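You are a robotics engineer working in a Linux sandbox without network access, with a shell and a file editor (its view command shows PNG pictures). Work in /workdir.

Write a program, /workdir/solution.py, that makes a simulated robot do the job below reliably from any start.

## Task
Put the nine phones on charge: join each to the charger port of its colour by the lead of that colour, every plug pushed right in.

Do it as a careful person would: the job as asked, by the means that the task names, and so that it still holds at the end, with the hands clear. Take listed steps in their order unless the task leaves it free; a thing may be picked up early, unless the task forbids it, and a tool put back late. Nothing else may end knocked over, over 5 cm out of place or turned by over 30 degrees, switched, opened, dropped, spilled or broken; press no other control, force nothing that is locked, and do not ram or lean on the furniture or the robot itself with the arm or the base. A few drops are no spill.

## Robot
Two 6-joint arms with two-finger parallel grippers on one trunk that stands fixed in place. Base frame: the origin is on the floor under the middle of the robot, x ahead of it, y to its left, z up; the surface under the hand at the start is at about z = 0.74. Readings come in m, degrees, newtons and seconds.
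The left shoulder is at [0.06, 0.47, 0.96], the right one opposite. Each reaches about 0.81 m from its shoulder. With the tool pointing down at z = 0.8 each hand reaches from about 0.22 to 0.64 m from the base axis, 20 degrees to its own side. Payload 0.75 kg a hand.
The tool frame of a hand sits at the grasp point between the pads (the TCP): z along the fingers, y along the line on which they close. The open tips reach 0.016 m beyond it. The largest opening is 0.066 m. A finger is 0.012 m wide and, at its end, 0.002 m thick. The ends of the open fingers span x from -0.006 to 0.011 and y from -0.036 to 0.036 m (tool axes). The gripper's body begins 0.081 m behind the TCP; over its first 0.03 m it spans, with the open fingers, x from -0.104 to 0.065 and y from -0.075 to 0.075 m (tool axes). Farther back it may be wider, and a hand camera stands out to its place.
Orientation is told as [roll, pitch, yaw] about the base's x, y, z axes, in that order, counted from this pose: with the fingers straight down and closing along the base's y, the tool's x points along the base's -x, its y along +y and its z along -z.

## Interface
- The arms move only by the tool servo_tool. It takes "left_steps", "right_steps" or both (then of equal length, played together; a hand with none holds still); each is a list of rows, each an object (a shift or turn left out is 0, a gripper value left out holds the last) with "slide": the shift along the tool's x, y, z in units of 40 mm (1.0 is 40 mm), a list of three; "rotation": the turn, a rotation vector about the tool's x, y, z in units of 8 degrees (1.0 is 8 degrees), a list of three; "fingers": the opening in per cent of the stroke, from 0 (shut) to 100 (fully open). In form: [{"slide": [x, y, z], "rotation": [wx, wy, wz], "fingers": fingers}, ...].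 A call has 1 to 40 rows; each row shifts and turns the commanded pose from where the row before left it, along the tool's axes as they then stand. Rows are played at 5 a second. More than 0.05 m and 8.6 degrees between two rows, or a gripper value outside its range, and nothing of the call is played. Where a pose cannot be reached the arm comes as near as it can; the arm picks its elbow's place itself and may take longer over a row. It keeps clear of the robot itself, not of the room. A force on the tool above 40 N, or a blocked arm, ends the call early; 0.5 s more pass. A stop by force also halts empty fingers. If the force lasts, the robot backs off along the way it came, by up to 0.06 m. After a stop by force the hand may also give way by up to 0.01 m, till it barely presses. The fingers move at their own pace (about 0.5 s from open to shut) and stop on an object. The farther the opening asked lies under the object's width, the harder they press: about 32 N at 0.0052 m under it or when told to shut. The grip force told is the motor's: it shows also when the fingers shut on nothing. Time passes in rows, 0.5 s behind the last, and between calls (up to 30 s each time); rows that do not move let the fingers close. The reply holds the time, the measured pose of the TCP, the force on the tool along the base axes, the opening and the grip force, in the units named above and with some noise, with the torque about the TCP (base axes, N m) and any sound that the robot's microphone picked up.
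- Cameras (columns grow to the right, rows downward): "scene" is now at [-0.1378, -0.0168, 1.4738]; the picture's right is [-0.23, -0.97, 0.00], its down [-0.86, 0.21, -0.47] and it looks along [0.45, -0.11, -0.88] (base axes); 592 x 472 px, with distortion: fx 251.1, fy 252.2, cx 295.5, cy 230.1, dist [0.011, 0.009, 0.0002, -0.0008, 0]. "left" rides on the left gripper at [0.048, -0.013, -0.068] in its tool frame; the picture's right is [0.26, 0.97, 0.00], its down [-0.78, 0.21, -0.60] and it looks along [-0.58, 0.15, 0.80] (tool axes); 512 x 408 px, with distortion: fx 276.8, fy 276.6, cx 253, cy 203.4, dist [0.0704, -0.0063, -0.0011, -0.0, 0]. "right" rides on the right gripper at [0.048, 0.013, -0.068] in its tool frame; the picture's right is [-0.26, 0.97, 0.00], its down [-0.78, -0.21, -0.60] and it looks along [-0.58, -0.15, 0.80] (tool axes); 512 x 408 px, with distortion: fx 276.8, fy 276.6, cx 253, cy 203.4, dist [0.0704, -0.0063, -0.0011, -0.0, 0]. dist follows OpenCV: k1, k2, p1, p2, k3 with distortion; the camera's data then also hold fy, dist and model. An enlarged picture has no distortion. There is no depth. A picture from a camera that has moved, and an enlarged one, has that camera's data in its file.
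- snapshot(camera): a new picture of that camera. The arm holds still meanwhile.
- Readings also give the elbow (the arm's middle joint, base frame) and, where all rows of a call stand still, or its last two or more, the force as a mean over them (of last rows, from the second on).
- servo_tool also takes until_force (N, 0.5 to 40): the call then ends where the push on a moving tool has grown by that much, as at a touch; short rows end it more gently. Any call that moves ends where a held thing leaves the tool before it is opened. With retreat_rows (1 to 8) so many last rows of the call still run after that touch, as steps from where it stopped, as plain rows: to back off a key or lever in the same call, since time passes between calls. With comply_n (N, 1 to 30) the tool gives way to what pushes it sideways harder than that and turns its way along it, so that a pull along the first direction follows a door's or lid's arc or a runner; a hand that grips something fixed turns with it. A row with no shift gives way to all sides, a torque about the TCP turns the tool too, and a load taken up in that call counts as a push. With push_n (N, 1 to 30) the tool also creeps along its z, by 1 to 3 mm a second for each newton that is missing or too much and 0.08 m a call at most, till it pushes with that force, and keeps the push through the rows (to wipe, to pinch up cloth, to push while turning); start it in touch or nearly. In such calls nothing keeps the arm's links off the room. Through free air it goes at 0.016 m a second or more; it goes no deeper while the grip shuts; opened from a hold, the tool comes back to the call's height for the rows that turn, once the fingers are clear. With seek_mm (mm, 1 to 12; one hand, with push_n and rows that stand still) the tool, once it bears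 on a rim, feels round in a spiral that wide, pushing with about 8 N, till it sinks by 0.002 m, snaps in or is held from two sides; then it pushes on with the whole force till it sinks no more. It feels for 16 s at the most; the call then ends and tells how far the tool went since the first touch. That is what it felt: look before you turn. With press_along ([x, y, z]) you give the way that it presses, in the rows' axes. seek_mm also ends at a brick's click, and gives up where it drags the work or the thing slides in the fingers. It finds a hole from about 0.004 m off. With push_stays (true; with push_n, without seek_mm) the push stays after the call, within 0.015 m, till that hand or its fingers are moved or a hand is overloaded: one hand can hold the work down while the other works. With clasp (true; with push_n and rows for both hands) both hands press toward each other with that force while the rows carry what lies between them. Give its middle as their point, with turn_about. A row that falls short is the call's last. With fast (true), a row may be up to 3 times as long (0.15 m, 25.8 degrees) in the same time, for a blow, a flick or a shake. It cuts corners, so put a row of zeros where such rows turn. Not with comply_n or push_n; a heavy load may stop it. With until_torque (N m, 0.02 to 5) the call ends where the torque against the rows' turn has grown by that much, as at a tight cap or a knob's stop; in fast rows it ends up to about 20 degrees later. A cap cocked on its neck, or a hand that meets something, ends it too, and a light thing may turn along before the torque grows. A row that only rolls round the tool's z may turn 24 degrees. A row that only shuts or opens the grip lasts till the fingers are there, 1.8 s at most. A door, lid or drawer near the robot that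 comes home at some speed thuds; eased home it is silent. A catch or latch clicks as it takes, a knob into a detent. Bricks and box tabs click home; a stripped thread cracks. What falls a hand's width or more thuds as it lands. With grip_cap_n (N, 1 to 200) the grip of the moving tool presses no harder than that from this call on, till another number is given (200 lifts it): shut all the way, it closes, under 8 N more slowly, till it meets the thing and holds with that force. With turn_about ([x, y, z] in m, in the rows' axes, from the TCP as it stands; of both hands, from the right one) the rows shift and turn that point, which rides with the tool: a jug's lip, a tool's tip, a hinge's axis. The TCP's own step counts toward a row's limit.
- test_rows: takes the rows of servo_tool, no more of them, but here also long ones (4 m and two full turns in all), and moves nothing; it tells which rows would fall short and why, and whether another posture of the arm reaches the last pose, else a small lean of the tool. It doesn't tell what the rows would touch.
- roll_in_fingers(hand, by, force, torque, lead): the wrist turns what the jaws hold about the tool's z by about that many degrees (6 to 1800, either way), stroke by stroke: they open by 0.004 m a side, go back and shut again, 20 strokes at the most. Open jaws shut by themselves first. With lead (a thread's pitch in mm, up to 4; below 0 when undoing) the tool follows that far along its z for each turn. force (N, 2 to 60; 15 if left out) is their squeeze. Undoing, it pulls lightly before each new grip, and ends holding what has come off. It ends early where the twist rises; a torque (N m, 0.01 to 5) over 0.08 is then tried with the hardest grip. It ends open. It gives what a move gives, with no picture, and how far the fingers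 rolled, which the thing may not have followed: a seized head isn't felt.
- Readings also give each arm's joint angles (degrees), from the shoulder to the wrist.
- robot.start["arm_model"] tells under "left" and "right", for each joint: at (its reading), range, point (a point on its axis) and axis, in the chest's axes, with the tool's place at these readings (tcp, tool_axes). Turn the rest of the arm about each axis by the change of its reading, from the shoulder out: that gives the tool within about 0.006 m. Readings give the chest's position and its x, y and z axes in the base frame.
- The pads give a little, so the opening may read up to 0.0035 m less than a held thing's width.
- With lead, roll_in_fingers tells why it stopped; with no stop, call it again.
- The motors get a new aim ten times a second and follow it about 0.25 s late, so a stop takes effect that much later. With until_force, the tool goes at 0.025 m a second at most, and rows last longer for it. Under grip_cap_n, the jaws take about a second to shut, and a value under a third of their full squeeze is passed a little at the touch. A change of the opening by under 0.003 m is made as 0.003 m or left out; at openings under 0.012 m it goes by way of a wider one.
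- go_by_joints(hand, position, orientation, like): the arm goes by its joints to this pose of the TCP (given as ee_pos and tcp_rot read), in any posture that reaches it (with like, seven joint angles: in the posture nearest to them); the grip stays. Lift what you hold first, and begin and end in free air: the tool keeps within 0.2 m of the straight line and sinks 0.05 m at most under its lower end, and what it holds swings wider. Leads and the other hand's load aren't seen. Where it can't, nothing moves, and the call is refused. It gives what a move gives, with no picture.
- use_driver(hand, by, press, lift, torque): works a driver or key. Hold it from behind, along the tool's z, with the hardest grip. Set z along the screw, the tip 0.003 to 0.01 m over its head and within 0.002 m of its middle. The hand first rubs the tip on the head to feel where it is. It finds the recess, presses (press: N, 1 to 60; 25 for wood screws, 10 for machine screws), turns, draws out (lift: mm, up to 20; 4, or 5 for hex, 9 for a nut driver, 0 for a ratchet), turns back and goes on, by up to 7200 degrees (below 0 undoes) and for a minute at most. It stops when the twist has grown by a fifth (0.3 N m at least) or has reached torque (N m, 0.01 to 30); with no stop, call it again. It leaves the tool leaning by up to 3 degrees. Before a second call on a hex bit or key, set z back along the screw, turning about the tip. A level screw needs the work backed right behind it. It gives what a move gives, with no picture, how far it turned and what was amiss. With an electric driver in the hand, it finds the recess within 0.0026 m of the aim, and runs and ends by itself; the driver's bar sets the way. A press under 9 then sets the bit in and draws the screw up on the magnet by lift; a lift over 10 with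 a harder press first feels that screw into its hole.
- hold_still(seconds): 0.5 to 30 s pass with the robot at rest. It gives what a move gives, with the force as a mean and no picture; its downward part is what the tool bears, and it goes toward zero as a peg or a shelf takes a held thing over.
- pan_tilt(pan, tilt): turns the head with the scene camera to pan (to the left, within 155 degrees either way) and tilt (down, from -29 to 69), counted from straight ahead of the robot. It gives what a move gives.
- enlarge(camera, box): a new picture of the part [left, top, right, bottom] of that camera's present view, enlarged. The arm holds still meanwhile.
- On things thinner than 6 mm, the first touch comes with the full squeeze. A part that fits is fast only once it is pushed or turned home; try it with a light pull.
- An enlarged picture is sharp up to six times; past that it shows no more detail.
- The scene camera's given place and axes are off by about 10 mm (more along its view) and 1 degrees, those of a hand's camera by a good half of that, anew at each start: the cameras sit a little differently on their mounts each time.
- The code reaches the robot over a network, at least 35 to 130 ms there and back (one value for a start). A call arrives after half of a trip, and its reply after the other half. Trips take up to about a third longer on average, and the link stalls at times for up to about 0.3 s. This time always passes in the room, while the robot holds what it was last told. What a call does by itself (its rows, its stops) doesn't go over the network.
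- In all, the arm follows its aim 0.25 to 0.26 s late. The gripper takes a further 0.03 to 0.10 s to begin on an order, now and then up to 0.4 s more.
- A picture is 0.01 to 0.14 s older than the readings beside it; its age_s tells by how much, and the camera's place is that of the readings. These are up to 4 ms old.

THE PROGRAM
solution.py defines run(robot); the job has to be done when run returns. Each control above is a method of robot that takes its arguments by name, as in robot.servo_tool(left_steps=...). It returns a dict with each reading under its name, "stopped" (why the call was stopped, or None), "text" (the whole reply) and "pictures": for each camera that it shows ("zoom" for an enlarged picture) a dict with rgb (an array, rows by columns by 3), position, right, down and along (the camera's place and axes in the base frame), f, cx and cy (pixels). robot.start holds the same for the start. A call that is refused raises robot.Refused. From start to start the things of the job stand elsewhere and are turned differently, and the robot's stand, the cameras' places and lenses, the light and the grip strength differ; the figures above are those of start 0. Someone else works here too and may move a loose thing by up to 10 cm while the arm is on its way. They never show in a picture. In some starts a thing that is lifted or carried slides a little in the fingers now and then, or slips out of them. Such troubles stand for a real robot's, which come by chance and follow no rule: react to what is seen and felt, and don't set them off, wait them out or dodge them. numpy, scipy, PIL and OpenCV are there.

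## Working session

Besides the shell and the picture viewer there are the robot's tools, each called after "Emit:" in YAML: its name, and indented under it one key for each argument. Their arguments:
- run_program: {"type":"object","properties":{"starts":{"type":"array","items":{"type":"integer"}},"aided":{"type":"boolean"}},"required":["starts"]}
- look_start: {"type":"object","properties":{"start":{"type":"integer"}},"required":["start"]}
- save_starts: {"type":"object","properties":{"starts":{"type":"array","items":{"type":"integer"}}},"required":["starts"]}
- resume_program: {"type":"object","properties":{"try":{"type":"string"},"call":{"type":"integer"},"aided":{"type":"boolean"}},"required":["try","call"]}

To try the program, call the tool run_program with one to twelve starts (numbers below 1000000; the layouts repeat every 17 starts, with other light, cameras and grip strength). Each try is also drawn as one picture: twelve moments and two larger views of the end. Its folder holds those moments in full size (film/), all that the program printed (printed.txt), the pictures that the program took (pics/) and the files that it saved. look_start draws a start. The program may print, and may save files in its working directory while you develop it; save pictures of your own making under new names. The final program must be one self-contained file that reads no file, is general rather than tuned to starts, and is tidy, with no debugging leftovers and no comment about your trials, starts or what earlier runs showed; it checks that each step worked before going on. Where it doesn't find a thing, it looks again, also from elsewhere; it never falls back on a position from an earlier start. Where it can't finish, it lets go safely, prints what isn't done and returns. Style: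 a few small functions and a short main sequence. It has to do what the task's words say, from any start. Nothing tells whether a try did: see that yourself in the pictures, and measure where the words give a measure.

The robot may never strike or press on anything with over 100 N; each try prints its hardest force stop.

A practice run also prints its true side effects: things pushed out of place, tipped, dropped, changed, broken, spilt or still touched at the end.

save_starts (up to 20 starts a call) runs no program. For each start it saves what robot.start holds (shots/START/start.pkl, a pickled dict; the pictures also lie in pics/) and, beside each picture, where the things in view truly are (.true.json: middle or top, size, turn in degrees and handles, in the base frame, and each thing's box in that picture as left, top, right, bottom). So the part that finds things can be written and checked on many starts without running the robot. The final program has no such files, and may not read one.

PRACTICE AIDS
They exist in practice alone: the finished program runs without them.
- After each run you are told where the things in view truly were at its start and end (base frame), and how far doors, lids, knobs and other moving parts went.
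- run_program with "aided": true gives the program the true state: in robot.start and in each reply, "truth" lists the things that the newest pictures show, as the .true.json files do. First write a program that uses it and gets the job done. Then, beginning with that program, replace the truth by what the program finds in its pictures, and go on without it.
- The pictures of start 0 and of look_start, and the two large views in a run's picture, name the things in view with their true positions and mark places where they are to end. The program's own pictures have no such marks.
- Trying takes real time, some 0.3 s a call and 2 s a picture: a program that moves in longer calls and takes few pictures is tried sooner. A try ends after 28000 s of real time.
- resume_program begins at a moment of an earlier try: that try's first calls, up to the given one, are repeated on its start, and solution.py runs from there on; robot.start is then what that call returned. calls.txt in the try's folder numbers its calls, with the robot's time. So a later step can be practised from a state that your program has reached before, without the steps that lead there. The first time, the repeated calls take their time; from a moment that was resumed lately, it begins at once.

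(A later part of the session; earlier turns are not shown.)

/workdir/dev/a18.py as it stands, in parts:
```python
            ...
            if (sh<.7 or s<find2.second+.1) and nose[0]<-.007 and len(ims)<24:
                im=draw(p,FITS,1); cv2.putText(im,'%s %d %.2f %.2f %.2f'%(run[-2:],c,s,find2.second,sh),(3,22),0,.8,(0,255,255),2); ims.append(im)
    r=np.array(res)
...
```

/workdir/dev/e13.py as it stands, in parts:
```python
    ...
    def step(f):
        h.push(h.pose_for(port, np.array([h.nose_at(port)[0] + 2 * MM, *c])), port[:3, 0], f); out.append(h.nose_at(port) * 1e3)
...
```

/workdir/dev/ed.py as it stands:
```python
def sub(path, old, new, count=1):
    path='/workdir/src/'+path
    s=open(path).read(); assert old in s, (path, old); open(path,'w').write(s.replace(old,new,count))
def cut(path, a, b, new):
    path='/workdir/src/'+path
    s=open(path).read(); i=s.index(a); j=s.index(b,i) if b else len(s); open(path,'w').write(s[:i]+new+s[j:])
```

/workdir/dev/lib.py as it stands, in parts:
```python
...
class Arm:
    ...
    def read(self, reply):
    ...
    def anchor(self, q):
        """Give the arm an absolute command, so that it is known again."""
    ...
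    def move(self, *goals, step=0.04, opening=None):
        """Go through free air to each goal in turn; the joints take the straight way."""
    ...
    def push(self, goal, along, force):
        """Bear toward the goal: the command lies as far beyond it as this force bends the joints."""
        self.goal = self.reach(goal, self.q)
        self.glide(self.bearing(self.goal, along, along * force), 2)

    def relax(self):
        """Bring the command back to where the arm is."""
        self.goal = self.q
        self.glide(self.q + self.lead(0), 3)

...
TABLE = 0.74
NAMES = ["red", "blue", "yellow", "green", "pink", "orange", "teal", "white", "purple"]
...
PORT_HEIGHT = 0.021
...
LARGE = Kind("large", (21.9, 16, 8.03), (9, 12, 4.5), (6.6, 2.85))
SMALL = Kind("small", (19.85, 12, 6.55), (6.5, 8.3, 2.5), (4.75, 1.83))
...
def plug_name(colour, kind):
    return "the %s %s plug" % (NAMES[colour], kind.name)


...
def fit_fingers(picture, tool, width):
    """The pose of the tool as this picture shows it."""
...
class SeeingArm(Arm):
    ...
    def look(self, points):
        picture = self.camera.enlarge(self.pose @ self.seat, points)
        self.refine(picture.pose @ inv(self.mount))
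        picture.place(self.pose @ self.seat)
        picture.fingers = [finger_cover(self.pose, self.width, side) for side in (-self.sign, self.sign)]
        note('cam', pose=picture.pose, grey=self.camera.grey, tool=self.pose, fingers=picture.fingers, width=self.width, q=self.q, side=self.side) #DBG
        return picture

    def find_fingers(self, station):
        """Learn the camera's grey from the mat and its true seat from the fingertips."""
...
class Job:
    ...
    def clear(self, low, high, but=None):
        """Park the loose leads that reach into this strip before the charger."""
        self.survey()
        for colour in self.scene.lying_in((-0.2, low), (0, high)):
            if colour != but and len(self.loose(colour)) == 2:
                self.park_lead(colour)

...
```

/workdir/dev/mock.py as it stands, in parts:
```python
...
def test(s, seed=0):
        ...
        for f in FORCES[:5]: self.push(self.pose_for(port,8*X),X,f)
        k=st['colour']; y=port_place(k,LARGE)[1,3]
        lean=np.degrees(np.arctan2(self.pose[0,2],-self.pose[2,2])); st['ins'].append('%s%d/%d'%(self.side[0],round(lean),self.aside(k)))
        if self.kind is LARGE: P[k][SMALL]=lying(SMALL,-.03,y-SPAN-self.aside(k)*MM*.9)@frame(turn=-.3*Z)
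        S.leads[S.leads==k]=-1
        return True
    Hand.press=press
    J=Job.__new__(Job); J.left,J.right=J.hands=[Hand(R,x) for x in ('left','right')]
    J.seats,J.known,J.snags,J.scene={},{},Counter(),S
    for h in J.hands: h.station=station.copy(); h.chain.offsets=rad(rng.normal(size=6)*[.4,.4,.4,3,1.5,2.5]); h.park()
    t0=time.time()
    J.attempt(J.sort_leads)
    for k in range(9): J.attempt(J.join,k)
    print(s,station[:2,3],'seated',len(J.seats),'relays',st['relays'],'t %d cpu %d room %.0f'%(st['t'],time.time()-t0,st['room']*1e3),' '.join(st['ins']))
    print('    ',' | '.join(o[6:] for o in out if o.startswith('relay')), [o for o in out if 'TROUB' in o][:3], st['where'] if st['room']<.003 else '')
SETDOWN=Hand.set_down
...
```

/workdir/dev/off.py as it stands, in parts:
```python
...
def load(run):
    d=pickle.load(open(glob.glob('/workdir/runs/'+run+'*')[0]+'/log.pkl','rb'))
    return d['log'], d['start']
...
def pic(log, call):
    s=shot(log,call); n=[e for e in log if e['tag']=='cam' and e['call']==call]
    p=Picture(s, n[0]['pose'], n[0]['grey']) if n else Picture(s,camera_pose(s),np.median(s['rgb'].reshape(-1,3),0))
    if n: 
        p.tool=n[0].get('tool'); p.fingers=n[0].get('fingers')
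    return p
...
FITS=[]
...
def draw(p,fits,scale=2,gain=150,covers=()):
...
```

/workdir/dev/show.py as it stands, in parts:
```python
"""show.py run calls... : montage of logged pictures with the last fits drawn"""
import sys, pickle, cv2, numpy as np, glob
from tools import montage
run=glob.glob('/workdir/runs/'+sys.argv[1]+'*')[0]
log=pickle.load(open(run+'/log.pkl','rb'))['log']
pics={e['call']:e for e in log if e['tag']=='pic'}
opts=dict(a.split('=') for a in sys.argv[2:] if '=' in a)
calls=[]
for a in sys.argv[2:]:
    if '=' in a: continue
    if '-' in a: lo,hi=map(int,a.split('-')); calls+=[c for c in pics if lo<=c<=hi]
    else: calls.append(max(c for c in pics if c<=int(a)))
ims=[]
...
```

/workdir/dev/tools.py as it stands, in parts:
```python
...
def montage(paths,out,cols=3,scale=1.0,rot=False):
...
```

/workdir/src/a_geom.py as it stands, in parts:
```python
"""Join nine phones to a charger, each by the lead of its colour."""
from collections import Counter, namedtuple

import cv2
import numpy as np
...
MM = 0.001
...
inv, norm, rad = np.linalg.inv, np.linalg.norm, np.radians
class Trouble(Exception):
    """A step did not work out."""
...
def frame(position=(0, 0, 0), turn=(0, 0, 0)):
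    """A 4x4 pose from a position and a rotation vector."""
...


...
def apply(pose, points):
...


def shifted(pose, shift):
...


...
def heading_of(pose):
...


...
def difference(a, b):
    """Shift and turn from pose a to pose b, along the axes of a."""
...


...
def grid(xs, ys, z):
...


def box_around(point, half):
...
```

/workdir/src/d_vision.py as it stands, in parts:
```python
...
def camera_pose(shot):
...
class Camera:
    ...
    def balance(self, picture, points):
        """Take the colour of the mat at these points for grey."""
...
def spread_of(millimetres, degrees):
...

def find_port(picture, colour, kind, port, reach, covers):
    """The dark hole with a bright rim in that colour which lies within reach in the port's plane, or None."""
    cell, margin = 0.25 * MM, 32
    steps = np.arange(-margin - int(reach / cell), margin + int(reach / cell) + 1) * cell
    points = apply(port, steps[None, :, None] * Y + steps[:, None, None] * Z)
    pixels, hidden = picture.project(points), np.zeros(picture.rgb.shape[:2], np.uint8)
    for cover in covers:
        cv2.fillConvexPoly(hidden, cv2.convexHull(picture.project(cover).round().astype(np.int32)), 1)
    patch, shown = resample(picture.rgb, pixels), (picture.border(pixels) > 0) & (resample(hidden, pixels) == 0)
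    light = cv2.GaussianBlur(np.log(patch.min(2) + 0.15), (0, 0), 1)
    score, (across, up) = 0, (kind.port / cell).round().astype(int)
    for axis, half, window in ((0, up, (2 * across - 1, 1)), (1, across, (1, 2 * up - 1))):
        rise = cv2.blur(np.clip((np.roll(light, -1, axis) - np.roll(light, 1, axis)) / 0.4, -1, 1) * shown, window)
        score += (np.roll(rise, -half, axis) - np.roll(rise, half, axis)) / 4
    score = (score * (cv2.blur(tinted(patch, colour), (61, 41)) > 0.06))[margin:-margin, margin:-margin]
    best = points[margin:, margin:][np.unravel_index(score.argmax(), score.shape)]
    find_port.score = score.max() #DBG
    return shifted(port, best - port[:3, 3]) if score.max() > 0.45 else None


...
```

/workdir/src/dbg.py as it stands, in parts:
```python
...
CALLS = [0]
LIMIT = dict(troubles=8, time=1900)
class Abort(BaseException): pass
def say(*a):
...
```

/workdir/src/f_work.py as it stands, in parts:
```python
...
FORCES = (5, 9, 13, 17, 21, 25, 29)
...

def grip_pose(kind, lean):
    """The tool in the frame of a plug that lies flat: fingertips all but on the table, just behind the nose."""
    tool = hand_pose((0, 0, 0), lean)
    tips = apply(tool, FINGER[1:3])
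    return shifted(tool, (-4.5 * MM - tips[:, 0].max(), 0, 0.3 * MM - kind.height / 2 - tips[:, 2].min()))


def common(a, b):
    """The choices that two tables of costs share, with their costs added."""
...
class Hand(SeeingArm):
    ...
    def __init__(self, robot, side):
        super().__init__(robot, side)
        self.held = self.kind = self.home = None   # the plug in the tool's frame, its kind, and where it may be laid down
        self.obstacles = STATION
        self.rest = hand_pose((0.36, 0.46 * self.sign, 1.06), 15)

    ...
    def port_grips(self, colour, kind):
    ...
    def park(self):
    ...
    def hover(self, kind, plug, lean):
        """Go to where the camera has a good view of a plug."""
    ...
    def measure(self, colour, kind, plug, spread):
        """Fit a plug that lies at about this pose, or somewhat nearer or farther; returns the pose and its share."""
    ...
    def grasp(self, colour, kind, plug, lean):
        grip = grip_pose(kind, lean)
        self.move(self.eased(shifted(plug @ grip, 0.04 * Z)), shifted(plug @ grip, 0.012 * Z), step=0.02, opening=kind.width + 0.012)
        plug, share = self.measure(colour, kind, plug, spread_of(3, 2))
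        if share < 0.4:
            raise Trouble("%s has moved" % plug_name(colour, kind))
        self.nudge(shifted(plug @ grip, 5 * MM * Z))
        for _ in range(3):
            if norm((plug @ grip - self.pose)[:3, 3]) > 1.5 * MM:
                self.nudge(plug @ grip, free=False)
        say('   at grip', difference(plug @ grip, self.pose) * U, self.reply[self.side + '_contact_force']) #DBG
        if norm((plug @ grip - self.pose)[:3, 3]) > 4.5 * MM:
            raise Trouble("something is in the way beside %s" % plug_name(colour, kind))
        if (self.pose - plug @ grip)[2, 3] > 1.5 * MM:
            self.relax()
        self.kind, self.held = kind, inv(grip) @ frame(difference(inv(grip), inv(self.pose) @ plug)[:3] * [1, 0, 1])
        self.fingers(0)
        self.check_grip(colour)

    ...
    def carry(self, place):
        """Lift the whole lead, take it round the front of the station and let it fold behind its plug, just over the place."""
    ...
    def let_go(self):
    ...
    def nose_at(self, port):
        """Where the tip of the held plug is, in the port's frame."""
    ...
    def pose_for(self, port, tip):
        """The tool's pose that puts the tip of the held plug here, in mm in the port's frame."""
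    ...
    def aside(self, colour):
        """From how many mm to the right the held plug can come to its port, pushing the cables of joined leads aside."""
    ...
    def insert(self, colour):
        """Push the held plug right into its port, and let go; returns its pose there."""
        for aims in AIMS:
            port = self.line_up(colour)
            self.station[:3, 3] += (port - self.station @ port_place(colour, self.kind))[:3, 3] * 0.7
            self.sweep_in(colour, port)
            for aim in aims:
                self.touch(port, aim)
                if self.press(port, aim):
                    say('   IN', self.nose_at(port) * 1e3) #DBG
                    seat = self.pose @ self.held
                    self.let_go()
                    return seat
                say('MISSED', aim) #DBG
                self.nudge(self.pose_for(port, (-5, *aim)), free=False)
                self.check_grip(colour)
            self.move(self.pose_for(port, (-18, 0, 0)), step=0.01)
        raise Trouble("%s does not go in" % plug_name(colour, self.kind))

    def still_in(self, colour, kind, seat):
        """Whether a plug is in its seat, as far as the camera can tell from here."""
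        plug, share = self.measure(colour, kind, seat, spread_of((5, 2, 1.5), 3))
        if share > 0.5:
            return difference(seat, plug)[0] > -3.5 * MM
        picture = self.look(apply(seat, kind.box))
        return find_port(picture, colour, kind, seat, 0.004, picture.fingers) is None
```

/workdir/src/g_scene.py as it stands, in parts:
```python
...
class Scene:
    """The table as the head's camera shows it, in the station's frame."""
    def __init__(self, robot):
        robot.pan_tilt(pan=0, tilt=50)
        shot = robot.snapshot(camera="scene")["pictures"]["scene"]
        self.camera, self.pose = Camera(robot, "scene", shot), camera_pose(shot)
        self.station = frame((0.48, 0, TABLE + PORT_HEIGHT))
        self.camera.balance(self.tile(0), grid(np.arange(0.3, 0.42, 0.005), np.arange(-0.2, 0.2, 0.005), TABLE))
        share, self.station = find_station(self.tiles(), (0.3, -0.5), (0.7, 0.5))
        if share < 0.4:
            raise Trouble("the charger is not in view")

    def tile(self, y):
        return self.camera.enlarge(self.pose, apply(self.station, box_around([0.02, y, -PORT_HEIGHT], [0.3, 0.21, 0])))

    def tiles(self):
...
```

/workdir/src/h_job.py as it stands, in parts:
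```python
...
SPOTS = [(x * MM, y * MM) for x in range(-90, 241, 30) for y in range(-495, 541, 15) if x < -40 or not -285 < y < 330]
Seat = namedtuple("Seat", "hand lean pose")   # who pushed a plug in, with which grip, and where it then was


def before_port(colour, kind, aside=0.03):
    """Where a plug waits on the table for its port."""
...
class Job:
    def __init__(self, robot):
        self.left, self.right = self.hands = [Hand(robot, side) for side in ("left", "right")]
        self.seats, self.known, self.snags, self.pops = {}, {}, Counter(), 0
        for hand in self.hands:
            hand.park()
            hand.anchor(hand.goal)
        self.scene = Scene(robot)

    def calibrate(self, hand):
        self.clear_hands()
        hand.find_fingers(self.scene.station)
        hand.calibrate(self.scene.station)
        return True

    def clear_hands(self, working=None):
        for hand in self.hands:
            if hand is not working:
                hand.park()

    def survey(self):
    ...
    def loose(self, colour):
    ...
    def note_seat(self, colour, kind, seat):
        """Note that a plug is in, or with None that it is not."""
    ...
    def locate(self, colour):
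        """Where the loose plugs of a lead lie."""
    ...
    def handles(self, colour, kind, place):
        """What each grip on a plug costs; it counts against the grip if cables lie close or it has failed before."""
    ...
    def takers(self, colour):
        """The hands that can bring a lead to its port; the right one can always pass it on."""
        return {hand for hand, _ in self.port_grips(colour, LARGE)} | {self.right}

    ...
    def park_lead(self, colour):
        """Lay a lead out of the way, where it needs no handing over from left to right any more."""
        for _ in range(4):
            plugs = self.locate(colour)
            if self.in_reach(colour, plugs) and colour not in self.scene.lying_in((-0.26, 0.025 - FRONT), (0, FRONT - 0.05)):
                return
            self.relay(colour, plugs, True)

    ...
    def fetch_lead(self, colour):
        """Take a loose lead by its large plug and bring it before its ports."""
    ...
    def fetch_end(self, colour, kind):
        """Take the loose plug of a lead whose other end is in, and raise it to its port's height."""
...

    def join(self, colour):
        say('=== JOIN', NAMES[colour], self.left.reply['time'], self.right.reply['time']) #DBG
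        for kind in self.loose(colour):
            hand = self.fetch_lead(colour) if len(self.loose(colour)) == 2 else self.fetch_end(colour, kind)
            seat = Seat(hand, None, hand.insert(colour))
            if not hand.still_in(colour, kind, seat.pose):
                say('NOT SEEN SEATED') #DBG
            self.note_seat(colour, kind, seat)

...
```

```bash
cd /workdir/dev; python - <<'E'
from ed import *
sub('h_job.py','Seat = namedtuple("Seat", "hand lean pose")   # who pushed a plug in, with which grip, and where it then was\n','')
sub('f_work.py','''

def grip_pose(''','''Seat = namedtuple("Seat", "hand lean pose")   # which hand pushed a plug in, with which lean, and where the plug then was


def grip_pose(''')
sub('f_work.py','''        self.held = self.kind = self.home = None   # the plug in the tool's frame, its kind, and where it may be laid down
''','''        self.held = self.kind = self.lean = None   # the plug in the tool's frame, its kind, and the grip on it
        self.home = None                           # where it may be laid down
''')
sub('f_work.py','''        self.kind, self.held = kind, inv(grip) @ frame(difference(inv(grip), inv(self.pose) @ plug)[:3] * [1, 0, 1])
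''','''        self.kind, self.lean = kind, lean
        self.held = inv(grip) @ frame(difference(inv(grip), inv(self.pose) @ plug)[:3] * [1, 0, 1])
''')
sub('f_work.py','seat = self.pose @ self.held\n','seat = Seat(self, self.lean, self.pose @ self.held)\n')
sub('f_work.py','and let go; returns its pose there.','and let go; returns its seat.')
cut('f_work.py','    def still_in(',None,'''    def pull_out(self, seat):
        """Draw the held plug straight out of its port."""
        for force in FORCES:
            self.push(shifted(self.pose, -2 * MM * seat[:3, 0]), -seat[:3, 0], force)
            say('   pull', force, self.nose_at(seat) * 1e3, self.pops) #DBG
            if self.nose_at(seat)[0] < -2 * MM:
                break
        self.relax()
        if self.nose_at(seat)[0] > 0:
            self.let_go()
            raise Trouble("a plug does not come out")
        self.move(self.pose_for(seat, (-20, 0, 0)), step=0.01)

    def find_seated(self, colour, kind, seat):
        """The pose of a plug that was pushed in here, or None if the port shows empty."""
        plug, share = self.measure(colour, kind, seat, spread_of((5, 1.5, 1), 3))
        if share > 0.55:
            return plug
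        picture = self.look(apply(seat, box_around(0, 0.016)))
        return seat if find_port(picture, colour, kind, seat, 0.003, picture.fingers, 0.7) is None else None
''')
sub('d_vision.py','def find_port(picture, colour, kind, port, reach, covers):','def find_port(picture, colour, kind, port, reach, covers, least=0.45):')
sub('d_vision.py','if score.max() > 0.45 else None','if score.max() > least else None')
sub('h_job.py','''        return {hand for hand, _ in self.port_grips(colour, LARGE)} | {self.right}''','''        return {hand for (hand, _), cost in self.port_grips(colour, LARGE).items() if cost < 2} | {self.right}''')
sub('h_job.py','''        for _ in range(4):
            plugs = self.locate(colour)
            if LARGE in plugs and min(common(self.handles(colour, LARGE, plugs[LARGE]), wanted).values(), default=np.inf) < 7:
''','''        for bearable in (6, 7, 10, 20):
            plugs = self.locate(colour)
            if LARGE in plugs and min(common(self.handles(colour, LARGE, plugs[LARGE]), wanted).values(), default=np.inf) < bearable:
''')
sub('h_job.py','self.seats, self.known, self.snags, self.pops = {}, {}, Counter(), 0','self.seats, self.known, self.snags, self.pops, self.patience = {}, {}, Counter(), 0, 40')
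sub('h_job.py','''        for hand in self.hands:
            hand.park()
            hand.anchor(hand.goal)
        self.scene = Scene(robot)

    def calibrate(self, hand):
        self.clear_hands()
        hand.find_fingers(self.scene.station)
        hand.calibrate(self.scene.station)
        return True
''','''        self.scene = Scene(robot)

    def find_station(self):
        for hand in self.hands:
            hand.park()
            hand.anchor(hand.goal)
        self.scene.find_station()

    def calibrate(self, hand):
        self.clear_hands()
        hand.find_fingers(self.scene.station)
        hand.calibrate(self.scene.station)
''')
cut('g_scene.py','        robot.pan_tilt(','    def tile(','''        self.robot = robot

    def find_station(self):
        for pan, tilt in ((0, 50), (0, 58), (12, 50), (-12, 50)):
            self.robot.pan_tilt(pan=pan, tilt=tilt)
            shot = self.robot.snapshot(camera="scene")["pictures"]["scene"]
            self.camera, self.pose = Camera(self.robot, "scene", shot), camera_pose(shot)
            self.station = frame((0.48, 0, TABLE + PORT_HEIGHT))
            self.camera.balance(self.tile(0), grid(np.arange(0.3, 0.42, 0.005), np.arange(-0.2, 0.2, 0.005), TABLE))
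            share, self.station = find_station(self.tiles(), (0.3, -0.5), (0.7, 0.5))
            if share > 0.4:
                return
        raise Trouble("the charger is not in view")

''')
cut('h_job.py','    def join(',None,'''    def unplug(self, colour, kind, plug):
        """Take a plug out of its port again."""
        hand, lean, seat = self.seats[colour, kind]
        self.clear_hands(hand)
        hand.hover(kind, plug, lean)
        hand.home = before_port(colour, kind)
        hand.grasp(colour, kind, plug, lean)
        hand.pull_out(seat)
        self.note_seat(colour, kind, None)
        return hand

    def verify(self, colour, kind):
        """Look whether a plug is in its seat; one that is half out is pushed in anew."""
        hand, _, seat = self.seats[colour, kind]
        plug = hand.find_seated(colour, kind, seat)
        if plug is None:
            say('GONE', plug_name(colour, kind)) #DBG
            self.note_seat(colour, kind, None)
        elif difference(seat, plug)[0] < -3.5 * MM:
            say('AJAR', plug_name(colour, kind)) #DBG
            self.note_seat(colour, kind, self.unplug(colour, kind, plug).insert(colour))

    def verify_all(self):
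        """If a plug was heard to come out, look at all that were in."""
        pops = self.left.pops + self.right.pops
        for (colour, kind), (hand, lean, seat) in self.seats.items() if pops > self.pops else ():
            self.clear_hands(hand)
            hand.hover(kind, seat, lean)
            self.verify(colour, kind)
        self.pops = pops

    def push_in(self, hand, colour):
        kind = hand.kind
        self.note_seat(colour, kind, hand.insert(colour))
        self.verify(colour, kind)

    def join(self, colour):
        say('=== JOIN', NAMES[colour], self.left.reply['time'], self.right.reply['time']) #DBG
        self.snags[colour] += 1
        if self.loose(colour) == [SMALL] and self.snags[colour] % 3 == 0:   # its small plug lies badly: lay the lead anew
            hand = self.unplug(colour, LARGE, self.seats[colour, LARGE].pose)
            hand.carry(before_port(colour, LARGE, hand.aside(colour) * MM))
            self.push_in(hand, colour)
        for kind in self.loose(colour):
            self.push_in(self.fetch_lead(colour) if len(self.loose(colour)) == 2 else self.fetch_end(colour, kind), colour)

    def attempt(self, step, *arguments):
        """Do a step; after trouble, clear the hands away and begin it again. Tells whether it was done."""
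        for _ in range(min(5, self.patience)):
            try:
                step(*arguments)
                return True
            except Trouble as trouble:
                say('TROUBLE', trouble) #DBG
                self.patience -= 1
                self.withdraw()
        return False

    def withdraw(self):
        for hand in self.hands * 2:
            with suppress(Trouble):
                hand.withdraw()


def run(robot):
    job = Job(robot)
    if job.attempt(job.find_station) and all(job.attempt(job.calibrate, hand) for hand in job.hands):
        job.attempt(job.sort_leads)
        for colour in list(range(9)) * 3:
            if job.loose(colour):
                job.attempt(job.join, colour)
                job.attempt(job.verify_all)
    job.withdraw()
    for colour in range(9):
        for kind in job.loose(colour):
            print("Not done: %s is not in its port." % plug_name(colour, kind))
''')
sub('a_geom.py','from collections import Counter, namedtuple\n','from collections import Counter, namedtuple\nfrom contextlib import suppress\n')
s=open('mock.py').read()
s=s.replace("J.seats,J.known,J.snags,J.scene={},{},Counter(),S","J.seats,J.known,J.snags,J.scene,J.patience={},{},Counter(),S,40")
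s=s.replace("st['where'] if st['room']<.003 else ''","''")
open('mock.py','w').write(s)
E
cd ..; sed -i 's/LIMIT = dict(troubles=8, time=1900)/LIMIT = dict(troubles=10, time=1900)/' src/dbg.py; ./build.sh dev; cd dev; python mock.py 8 16 2 | cut -c1-400
```

```text
8 [ 0.48 -0.12] seated 18 relays 7 t 792 cpu 16 room 0 l30/40 l30/40 r20/40 l40/22 r30/40 r30/40 r30/40 r30/40 r10/40 r30/40 r35/40 r30/40 r20/40 r30/40 r20/40 r30/40 r30/22 r30/40
     yellow True 13.4 large [-0.06  0.1 ] | yellow True 1.9 large [ 0.24 -0.28] | orange True 12.6 large [-0.06  0.1 ] | orange True 2.5 large [-0.06 -0.49] | teal True 12.5 large [-0.06  0.1 ] | teal True 5.3 large [ 0.09 -0.36] | white True 5.1 large [ 0.09 -0.28] [] 
16 [ 0.44 -0.12] seated 18 relays 7 t 785 cpu 16 room 0 l30/40 l30/40 r10/40 l30/22 l30/22 r30/40 r20/40 r30/40 r10/40 r30/40 r30/40 r30/40 r30/40 r30/40 r30/40 r30/40 r30/40 r30/40
     orange True 13.6 large [-0.06  0.09] | orange True 1.8 large [ 0.24 -0.43] | teal True 12.5 large [-0.06  0.09] | teal True 2.4 large [-0.06 -0.49] | yellow False 4.3 large [-0.06  0.41] | white True 3.7 large [ 0.24 -0.28] | purple False 4.4 large [-0.09 -0.21] [] 
2 [ 0.43 -0.02] seated 18 relays 6 t 764 cpu 15 room 0 l10/40 l30/40 l30/40 l30/40 l35/40 l30/40 r20/40 l30/40 r35/40 r30/40 r30/40 r30/40 r10/40 r30/40 r30/40 r30/40 r10/40 r30/40
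     white True 2.2 large [ 0.24 -0.49] | orange True 13.1 large [-0.06  0.  ] | orange True 4.9 large [-0.09 -0.28] | teal True 12.7 large [-0.06  0.  ] | teal True 6.4 large [ 0.03 -0.49] | blue False 0.9 large [-0.06  0.  ] [] 
```

Emit:
run_program:
  starts: [38,42,54,63]

```text
start 38: the program ran to its end; ended at 1138 s after 1095 calls; force stops 0; side effects: none; picture: runs/024_start38/film.png
truly, at the start (base frame, m): red charging lead middle [0.245, 0.325, 0.742]; red large plug middle [0.325, 0.309, 0.744], turned -116.0 degrees; red small plug middle [0.305, 0.272, 0.743], turned -116.0 degrees; blue charging lead middle [0.412, -0.247, 0.742]; blue large plug middle [0.493, -0.258, 0.744], turned -112.0 degrees; blue small plug middle [0.475, -0.296, 0.743], turned -112.0 degrees; yellow charging lead middle [0.368, 0.459, 0.742]; yellow large plug middle [0.445, 0.485, 0.744], turned -86.0 degrees; yellow small plug middle [0.446, 0.443, 0.743], turned -86.0 degrees; green charging lead middle [0.533, -0.423, 0.742]; green large plug middle [0.589, -0.364, 0.744], turned -58.0 degrees; green small plug middle [0.609, -0.401, 0.743], turned -58.0 degrees; pink charging lead middle [0.351, -0.136, 0.742]; pink large plug middle [0.432, -0.126, 0.744], turned -98.0 degrees; pink small plug middle [0.424, -0.167, 0.743], turned -98.0 degrees; orange charging lead middle [0.668, 0.33, 0.742]
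truly, at the end (base frame, m): red charging lead middle [0.421, 0.181, 0.774]; red large plug middle [0.469, 0.202, 0.762], turned -90.0 degrees; red small plug middle [0.51, 0.202, 0.797], turned -90.0 degrees; blue charging lead middle [0.452, 0.139, 0.767]; blue large plug middle [0.46, 0.196, 0.744], turned -60.0 degrees; yellow charging lead middle [0.421, 0.094, 0.78]; yellow large plug middle [0.469, 0.116, 0.762], turned -91.0 degrees; yellow small plug middle [0.51, 0.116, 0.797], turned -90.0 degrees; green charging lead middle [0.471, 0.086, 0.795]; pink charging lead middle [0.419, 0.04, 0.796]; pink large plug middle [0.467, 0.032, 0.763], turned -97.0 degrees; orange charging lead middle [0.456, -0.028, 0.793]; orange large plug middle [0.47, -0.013, 0.762], turned -90.0 degrees; orange small plug middle [0.55, -0.013, 0.835], turned -90.0 degrees; teal charging lead middle [0.474, -0.094, 0.787]; white charging lead middle [0.454, -0.113, 0.794]
Not done: the blue large plug is not in its port.

start 42: the program ran to its end; ended at 1384 s after 1281 calls; force stops 0; side effects: none; picture: runs/024_start42/film.png
truly, at the start (base frame, m): red charging lead middle [0.345, 0.186, 0.742]; red large plug middle [0.427, 0.194, 0.744], turned -99.0 degrees; red small plug middle [0.418, 0.153, 0.743], turned -99.0 degrees; blue charging lead middle [0.463, -0.43, 0.742]; blue large plug middle [0.531, -0.385, 0.744], turned -72.0 degrees; blue small plug middle [0.542, -0.426, 0.743], turned -72.0 degrees; yellow charging lead middle [0.263, 0.291, 0.742]; yellow large plug middle [0.344, 0.301, 0.744], turned -97.0 degrees; yellow small plug middle [0.336, 0.26, 0.743], turned -97.0 degrees; green charging lead middle [0.565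, -0.586, 0.742]; green large plug middle [0.623, -0.529, 0.744], turned -60.0 degrees; green small plug middle [0.642, -0.566, 0.743], turned -60.0 degrees; pink charging lead middle [0.344, -0.381, 0.742]; pink large plug middle [0.405, -0.326, 0.744], turned -62.0 degrees; pink small plug middle [0.422, -0.364, 0.743], turned -62.0 degrees; orange charging lead middle [0.56, 0.164, 0.742]
truly, at the end (base frame, m): red charging lead middle [0.421, 0.031, 0.772]; red large plug middle [0.469, 0.052, 0.762], turned -90.0 degrees; red small plug middle [0.51, 0.052, 0.797], turned -90.0 degrees; blue charging lead middle [0.463, -0.024, 0.785]; blue large plug middle [0.47, 0.009, 0.762], turned -90.0 degrees; yellow charging lead middle [0.497, -0.076, 0.808]; yellow large plug middle [0.457, -0.058, 0.76], turned -63.0 degrees; yellow small plug middle [0.51, -0.034, 0.797], turned -90.0 degrees; green charging lead middle [0.482, -0.076, 0.817]; green large plug middle [0.469, -0.077, 0.762], turned -90.0 degrees; pink charging lead middle [0.426, -0.141, 0.761]; pink large plug middle [0.47, -0.12, 0.762], turned -90.0 degrees; pink small plug middle [0.51, -0.121, 0.796], turned -90.0 degrees; orange charging lead middle [0.457, -0.178, 0.792]; orange large plug middle [0.47, -0.163, 0.762], turned -90.0 degrees; orange small plug middle [0.55, -0.163, 0.835], turned -90.0 degrees
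aborted

start 54: the program ran to its end; ended at 489 s after 455 calls; force stops 0; side effects: none; picture: runs/024_start54/film.png
truly, at the start (base frame, m): red charging lead middle [0.351, 0.195, 0.742]; red large plug middle [0.43, 0.214, 0.744], turned -92.0 degrees; red small plug middle [0.427, 0.172, 0.743], turned -92.0 degrees; blue charging lead middle [0.427, -0.264, 0.742]; blue large plug middle [0.508, -0.273, 0.744], turned -111.0 degrees; blue small plug middle [0.491, -0.311, 0.743], turned -111.0 degrees; yellow charging lead middle [0.363, 0.411, 0.742]; yellow large plug middle [0.445, 0.414, 0.744], turned -103.0 degrees; yellow small plug middle [0.433, 0.374, 0.743], turned -103.0 degrees; green charging lead middle [0.589, -0.353, 0.742]; green large plug middle [0.67, -0.367, 0.744], turned -115.0 degrees; green small plug middle [0.65, -0.405, 0.743], turned -115.0 degrees; pink charging lead middle [0.292, -0.208, 0.742]; pink large plug middle [0.345, -0.145, 0.744], turned -55.0 degrees; pink small plug middle [0.367, -0.181, 0.743], turned -55.0 degrees; orange charging lead middle [0.514, 0.304, 0.742]
truly, at the end (base frame, m): red charging lead middle [0.422, 0.179, 0.775]; red large plug middle [0.47, 0.202, 0.762], turned -90.0 degrees; red small plug middle [0.51, 0.202, 0.797], turned -90.0 degrees; blue charging lead middle [0.427, -0.264, 0.742]; blue large plug middle [0.508, -0.273, 0.744], turned -111.0 degrees; blue small plug middle [0.491, -0.311, 0.743], turned -111.0 degrees; yellow charging lead middle [0.422, 0.093, 0.774]; yellow large plug middle [0.469, 0.116, 0.762], turned -90.0 degrees; yellow small plug middle [0.51, 0.116, 0.797], turned -90.0 degrees; green charging lead middle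 [0.589, -0.353, 0.742]; green large plug middle [0.669, -0.369, 0.744], turned -115.0 degrees; green small plug middle [0.649, -0.406, 0.743], turned -115.0 degrees; pink charging lead middle [0.292, -0.208, 0.742]; pink large plug middle [0.345, -0.145, 0.744], turned -55.0 degrees; pink small plug middle [0.367, -0.181, 0.743], turned -55.0 degrees; orange charging lead middle [0.514, 0.304, 0.742]
aborted

start 63: the program ran to its end; ended at 168 s after 197 calls; force stops 0; side effects: none; picture: runs/024_start63/film.png
truly, at the start (base frame, m): red charging lead middle [0.346, 0.242, 0.742]; red large plug middle [0.422, 0.272, 0.744], turned -83.0 degrees; red small plug middle [0.425, 0.23, 0.743], turned -83.0 degrees; blue charging lead middle [0.447, -0.186, 0.742]; blue large plug middle [0.528, -0.179, 0.744], turned -100.0 degrees; blue small plug middle [0.519, -0.22, 0.743], turned -100.0 degrees; yellow charging lead middle [0.341, 0.477, 0.742]; yellow large plug middle [0.409, 0.523, 0.744], turned -71.0 degrees; yellow small plug middle [0.42, 0.482, 0.743], turned -71.0 degrees; green charging lead middle [0.467, -0.322, 0.742]; green large plug middle [0.536, -0.277, 0.744], turned -72.0 degrees; green small plug middle [0.547, -0.318, 0.743], turned -72.0 degrees; pink charging lead middle [0.245, -0.179, 0.741]; pink large plug middle [0.311, -0.131, 0.744], turned -69.0 degrees; pink small plug middle [0.324, -0.171, 0.743], turned -69.0 degrees; orange charging lead middle [0.472, 0.374, 0.742]
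truly, at the end (base frame, m): red charging lead middle [0.346, 0.242, 0.742]; red large plug middle [0.422, 0.272, 0.744], turned -83.0 degrees; red small plug middle [0.425, 0.23, 0.743], turned -83.0 degrees; blue charging lead middle [0.447, -0.186, 0.742]; blue large plug middle [0.528, -0.179, 0.744], turned -100.0 degrees; blue small plug middle [0.519, -0.22, 0.743], turned -100.0 degrees; yellow charging lead middle [0.341, 0.477, 0.742]; yellow large plug middle [0.409, 0.523, 0.744], turned -71.0 degrees; yellow small plug middle [0.42, 0.482, 0.743], turned -71.0 degrees; green charging lead middle [0.467, -0.322, 0.742]; green large plug middle [0.536, -0.277, 0.744], turned -72.0 degrees; green small plug middle [0.547, -0.318, 0.743], turned -72.0 degrees; pink charging lead middle [0.245, -0.179, 0.741]; pink large plug middle [0.311, -0.131, 0.744], turned -69.0 degrees; pink small plug middle [0.324, -0.171, 0.743], turned -69.0 degrees; orange charging lead middle [0.472, 0.374, 0.742]
Not done: the red large plug is not in its port.
Not done: the red small plug is not in its port.
Not done: the blue large plug is not in its port.
Not done: the blue small plug is not in its port.
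Not done: the yellow large plug is not in its port.
Not done: the yellow small plug is not in its port.
Not done: the green large plug is not in its port.
Not done: the green small plug is not in its port.
Not done: the pink large plug is not in its port.
Not done: the pink small plug is not in its port.
Not done: the orange large plug is not in its port.
Not done: the orange small plug is not in its port.
Not done: the teal large plug is not in its port.
Not done: the teal small plug is not in its port.
Not done: the white large plug is not in its port.
Not done: the white small plug is not in its port.
Not done: the purple large plug is not in its port.
Not done: the purple small plug is not in its port.
```

```bash
cd /workdir; cat > dev/sum.sh <<'E'
#!/bin/bash
# sum.sh RUN : one line per lead with troubles
for d in /workdir/runs/$1_start*; do echo "== $(basename $d) $(grep -h ' real ' $d/log.txt)"; grep -E "JOIN|TROUBLE|pop|STOPPED|MISSED|GONE|AJAR| IN |SHORT|ABORT|Traceback|relay" $d/log.txt | sed -E 's/ IN .*/ IN/; s/^[0-9]+ +IN/+/; s/^[0-9]+ MISSED.*/m/; s/=== JOIN ([a-z]+) .*/\1:/; s/TROUBLE the/!/; s/ plug//; s/^[0-9]+ relay ([a-z]+) .*/(\1)/' | cut -c1-90 | tr '\n' ' ' | sed 's/  */ /g'; echo; done
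E
chmod +x dev/sum.sh; dev/sum.sh 024; head -40 runs/024_start63/log.txt | cut -c1-170
```

```text
== 024_start38 1095 real 2477 cpu 64
(white) (teal) (teal) 113 red: + + 188 blue: (blue) m + + 299 yellow: m + 356 TROUBLE no grip fits 356 yellow: 359 TROUBLE no grip fits 359 yellow: 366 TROUBLE something is in the way beside the yellow large 367 yellow: 370 TROUBLE no grip fits 370 yellow: 373 TROUBLE no grip fits 373 green: (green) + + 468 pink: + + 547 orange: + m + 636 teal: + + 718 white: + m + 804 purple: + m m m m + 934 yellow: 945 TEXT 986.1 heard: pop 948 TEXT 991.6 heard: pop, pop m m + + 1044 GONE the blue large 1079 blue: 1083 TROUBLE no grip fits 1083 blue: 1086 TROUBLE no grip fits 1086 blue: 1089 TROUBLE no grip fits 1089 blue: 1092 TROUBLE no grip fits 1092 blue: 1095 TROUBLE no grip fits 
== 024_start42 1281 real 2643 cpu 81
(orange) (orange) (teal) (teal) 133 red: + m m m + 244 blue: (pink) (pink) (pink) (pink) 318 ! pink large is not in the fingers 321 blue: (pink) (pink) (pink) (pink) m + + 485 yellow: (white) + + 584 green: + 638 TEXT 706.5 heard: pop + 674 GONE the yellow large 681 pink: + + 758 orange: + m + 844 teal: 860 TROUBLE something is in the way beside the teal large 861 teal: + + 938 white: + + 1017 purple: + + 1092 yellow: 1113 ! yellow lead is not in view 1114 yellow: 1134 ! yellow lead is not in view 1135 yellow: 1155 ! yellow lead is not in view 1156 yellow: 1176 ! yellow lead is not in view 1177 yellow: 1197 ! yellow lead is not in view 1198 yellow: 1218 ! yellow lead is not in view 1219 yellow: 1239 ! yellow lead is not in view 1240 yellow: 1260 ! yellow lead is not in view 1261 yellow: 1281 ! yellow lead is not in view 1281 ABORTED 
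== 024_start54 455 real 830 cpu 56
(white) (teal) (teal) 110 TROUBLE something is in the way beside the teal large 114 red: + + 191 blue: (teal) 207 TROUBLE something is in the way beside the teal large 208 blue: (teal) 223 TROUBLE something is in the way beside the teal small 224 blue: (teal) 239 TROUBLE something is in the way beside the teal large 240 blue: (teal) 255 TROUBLE something is in the way beside the teal small 256 blue: (teal) 271 TROUBLE something is in the way beside the teal large 272 yellow: (teal) 287 TROUBLE something is in the way beside the teal small 288 yellow: (teal) + + 391 green: (green) 407 TROUBLE something is in the way beside the green large 408 green: (green) 423 TROUBLE something is in the way beside the green large 424 green: (green) 439 TROUBLE something is in the way beside the green small 440 green: (green) 455 TROUBLE something is in the way beside the green large 455 ABORTED 
== 024_start63 197 real 253 cpu 14
60 ! right hand does not see the ports 94 ! right hand does not see the ports 128 ! right hand does not see the ports 162 ! right hand does not see the ports 196 ! right hand does not see the ports 
13 left fingers 0.61 [ 13.67  -0.69 -10.02   0.15   0.02   0.54]
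15 left fingers 0.86 [ 0.11  0.05 -0.39  0.22  0.02  0.19]
18 left view 0 7 7 0.06569411359310952 [ 0.04  0.18  0.13  0.14  0.13 -1.17] [477.65  79.58 761.  ] -0.838686661704524
20 left view 0 7 14 0.1202543136503778 [ 0.24  0.31  0.27 -0.49  0.21  0.11] [477.49  80.58 761.  ] -0.24076834331090205
22 left view 25 6 20 0.2552201767061005 [ 0.11  0.02  0.53 -0.06  0.27 -0.62] [475.56  82.89 761.  ] -0.6458434235267831
24 left view -30 8 18 0.5001734762729293 [ 0.1   0.32  0.2  -0.25  0.26 -0.45] [476.86  81.68 761.  ] -0.6830108148223799
28 right fingers 0.87 [ 1.85  4.2  -2.26 -0.28 -0.07 -0.18]
30 right fingers 0.94 [ 0.18 -0.   -0.38 -0.23 -0.1  -0.16]
60 TROUBLE the right hand does not see the ports
64 right fingers 0.95 [-0.13 -0.11  0.35 -0.09 -0.07 -0.16]
94 TROUBLE the right hand does not see the ports
98 right fingers 0.94 [ 0.02 -0.03 -0.02 -0.07 -0.04 -0.1 ]
128 TROUBLE the right hand does not see the ports
132 right fingers 0.96 [ 0.01 -0.01 -0.02 -0.05 -0.03 -0.05]
162 TROUBLE the right hand does not see the ports
166 right fingers 0.96 [ 0.   -0.01 -0.   -0.02 -0.02 -0.03]
196 TROUBLE the right hand does not see the ports
197 real 253 cpu 14
```

```bash
cd /workdir; grep -E "view|fingers" runs/024_start54/log.txt | cut -c1-150; sed -n '/^9[0-9] locate/,/^114/p' runs/024_start54/log.txt | sed 's/  */ /g' | cut -c1-150 | head -20; grep -E "at grip" runs/024_start54/log.txt | sed 's/  */ /g'; cd dev; python show.py 024_start63 32-48 cols=4 scale=0.7
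```

```text
13 left fingers 0.9 [ 2.7   1.49 -5.32 -0.35  0.13  0.49]
15 left fingers 0.89 [-0.4   0.14  0.78 -0.05  0.12  0.13]
18 left view 0 7 7 0.15699447934130728 [-0.05 -0.13 -0.11  3.71 -1.18  0.76] [475.66  19.21 761.  ] -0.8074587071747498
20 left view 0 7 14 0.1359809695180357 [-0.03 -0.02  0.17  2.94 -1.54  1.51] [476.75  19.98 761.  ] -0.7802485762386294
22 left view 25 7 21 0.25642702273771456 [-0.17 -0.02  0.08  3.06 -1.    1.13] [477.3   23.45 761.  ] -1.243942870623402
24 left view -30 8 25 0.4033158072596312 [-0.24  0.11  0.02  2.92 -0.85  1.14] [477.07  24.74 761.  ] -1.455143010082077
28 right fingers 0.73 [ 15.15   1.36 -11.59  -0.11   0.05   0.54]
30 right fingers 0.79 [-0.55 -0.92  1.99  0.01 -0.09  0.03]
32 right fingers 0.82 [-1.5  -1.25  4.11  0.11  0.03 -0.34]
34 right fingers 0.77 [ 1.78  1.7  -5.14 -0.11 -0.07  0.35]
37 right view 0 4 4 0.10157352155497762 [-0.   -0.16 -0.09 -2.44  0.55  1.21] [492.45  17.33 761.  ] -0.6667714938449992
39 right view 0 6 10 0.07872327535231549 [ 0.07  0.    0.17 -3.23  0.39  2.18] [493.48  15.82 761.  ] -0.8523227472802718
41 right view 25 5 9 0.6080793667289577 [-0.14 -0.32  0.57 -2.88 -0.53  1.17] [490.84  17.69 761.  ] -0.28461781052973617
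43 right view -30 6 10 1.5620463051489033 [-0.   -0.14  0.4  -3.18 -0.02  1.95] [492.23  16.53 761.  ] -0.6591610287040878
45 right view 0 7 14 1.0309881011191142 [ 0.19 -0.21  0.62 -3.26 -0.37  2.51] [491.23  18.72 761.  ] -1.281633038886667
47 right view 0 6 20 0.7132134924935543 [ 0.28 -0.11  0.45 -3.23 -0.39  2.68] [491.94  20.41 761.  ] -1.5378613778196324
66 at grip [-2.9 0.95 -3.06 0.05 -0.17 0.51] [-6.4, -10.2, 10.0]
89 at grip [-1.02 0.76 0.54 -0. -0.06 -0.1 ] [-1.1, 0.7, 4.1]
110 at grip [-2.41 -0.62 -4.2 0.47 -0.23 0.11] [-9.2, -12.7, 10.2]
127 at grip [-1.11 0.59 0.25 -0.03 0.01 0.19] [-5.6, 6.1, 6.4]
165 at grip [-0.29 -0.66 -0.23 0.04 0.14 -0.18] [-3.0, 6.2, 2.5]
207 at grip [-3.43 3.1 -3.07 -0.43 -0.53 0.28] [0.8, 5.7, 5.5]
223 at grip [-4.05 2.34 -2.67 -0.24 -0.65 0.06] [0.8, 2.2, 11.2]
239 at grip [-5.93 0.28 -2.73 -0.18 -0.6 0.26] [1.4, 2.1, 10.6]
255 at grip [-1.18 0.95 -4.64 -0.07 -0.24 0.25] [0.3, 5.3, 9.2]
271 at grip [-2.46 -1.07 -3.8 0.29 -0.24 0.08] [-6.2, -8.5, 13.0]
287 at grip [-1.91 0.94 -4.55 -0.03 -0.23 -0.07] [-4.4, -5.2, 11.8]
303 at grip [-3.43 1.06 -2.05 -0.19 -0.73 0.12] [-1.9, -5.0, 7.3]
326 at grip [ 0.92 -0.16 0.87 0.04 0.16 -0.06] [0.3, 0.1, 2.2]
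365 at grip [-0.27 0.63 0.3 0.07 -0. 0.02] [-4.8, 8.0, 3.7]
407 at grip [-3.34 2.18 -3.34 -0.53 -0.6 0.03] [-10.3, -1.6, 4.7]
423 at grip [-4.55 -0.63 -3.1 -0.17 -0.21 0.18] [-1.2, -0.5, 10.5]
439 at grip [-5.91 -1.72 -2.73 0.24 -0.54 0.37] [0.0, 0.4, 7.6]
455 at grip [-5.22 0.18 -2.44 -0.11 -0.76 0.33] [-3.0, -1.5, 6.4]
```

View /workdir/tmp/a.png

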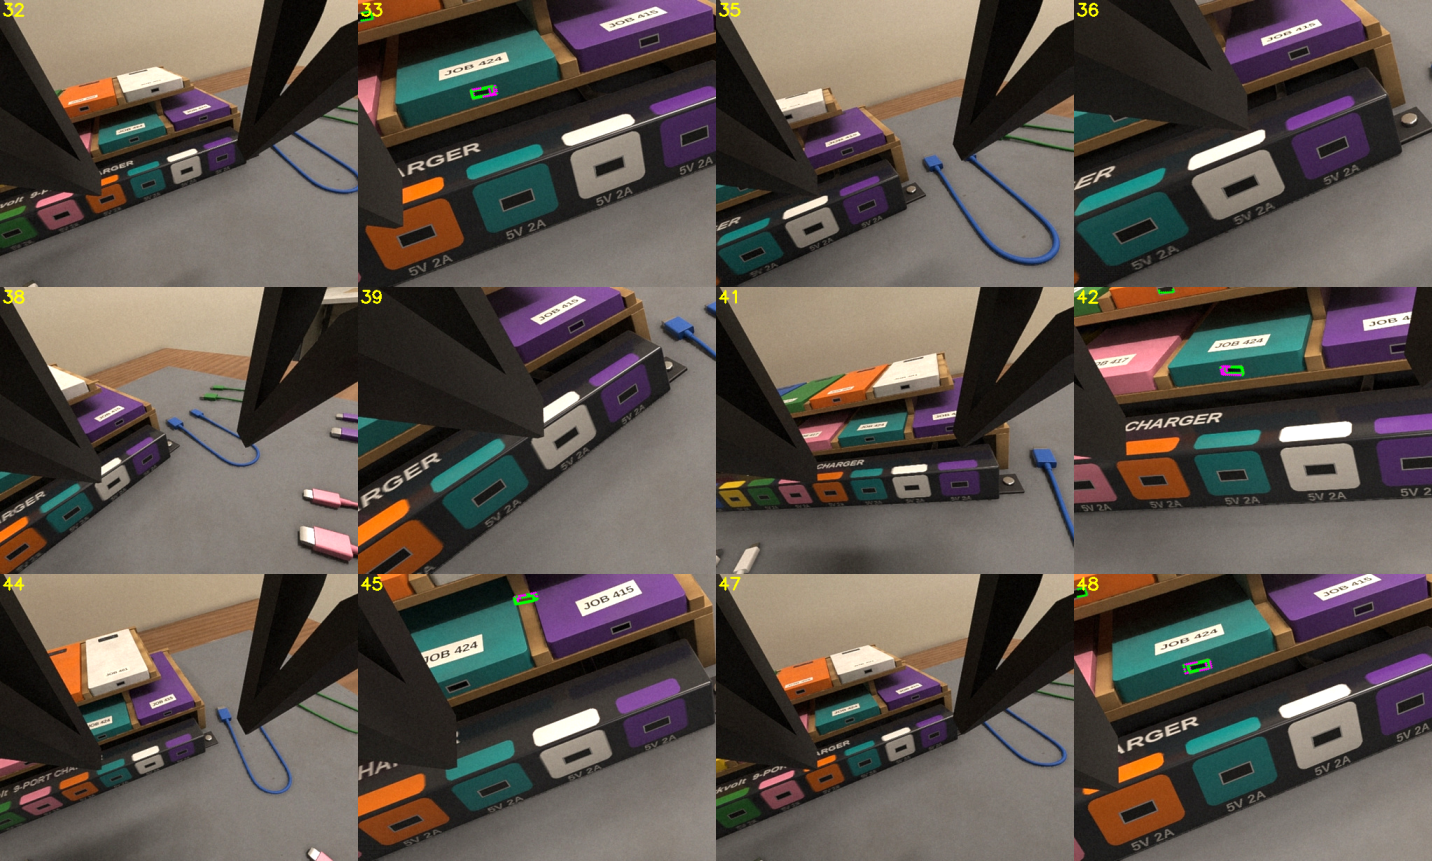

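```bash
cd /workdir/dev; cat > a20.py <<'E'
from off import *
from tools import montage
ims=[]
for run,calls in (('024_start54',(13,28,30,32,34)),('024_start63',(13,15,28))):
    log,start=load(run)
    for c in calls:
        p=pic(log,c); n=[e for e in log if e['tag']=='cam' and e['call']==c][0]
        FITS.clear(); seen,share=fit_fingers(p,n['tool'],n['width'])
        best=[f for f in FITS if f['share']==share]
        im=draw(p,best[:1],1,gain=220); cv2.putText(im,'%s %d %.2f'%(run[-2:],c,share),(3,22),0,.8,(0,255,255),2); ims.append(im)
        print(run,c,n['width'],[round(f['share'],2) for f in FITS])
montage(ims,'/workdir/tmp/a.png',4,.9)
log,start=load('024_start63')
for c in (32,35,38,41):
    p=pic(log,c); g=np.array([.477,.081]); s,seen=find_station([p],g-(.08,.3),g+(.08,.3)); print(c,s,seen[:3,3],np.degrees(heading_of(seen)))
E
python a20.py
```

```text
024_start54 13 0.04 [np.float64(0.9), np.float64(0.9), np.float64(0.9)]
024_start54 28 0.04 [np.float64(0.73), np.float64(0.73), np.float64(0.33)]
024_start54 30 0.0251 [np.float64(0.79), np.float64(0.79), np.float64(0.79)]
024_start54 32 0.05 [np.float64(0.77), np.float64(0.83), np.float64(0.83)]
024_start54 34 0.0321 [np.float64(0.77), np.float64(0.77), np.float64(0.77)]
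024_start63 13 0.04 [np.float64(0.61), np.float64(0.61), np.float64(0.38)]
024_start63 15 0.0248 [np.float64(0.86), np.float64(0.86), np.float64(0.86)]
024_start63 28 0.04 [np.float64(0.88), np.float64(0.88), np.float64(0.88)]
32 0.42804232 [0.49 0.09 0.76] 12.0
35 0.23167992 [0.46 0.09 0.76] 12.0
38 0.27070105 [0.48 0.08 0.76] 12.0
41 0.43756616 [0.47 0.09 0.76] 11.0
```

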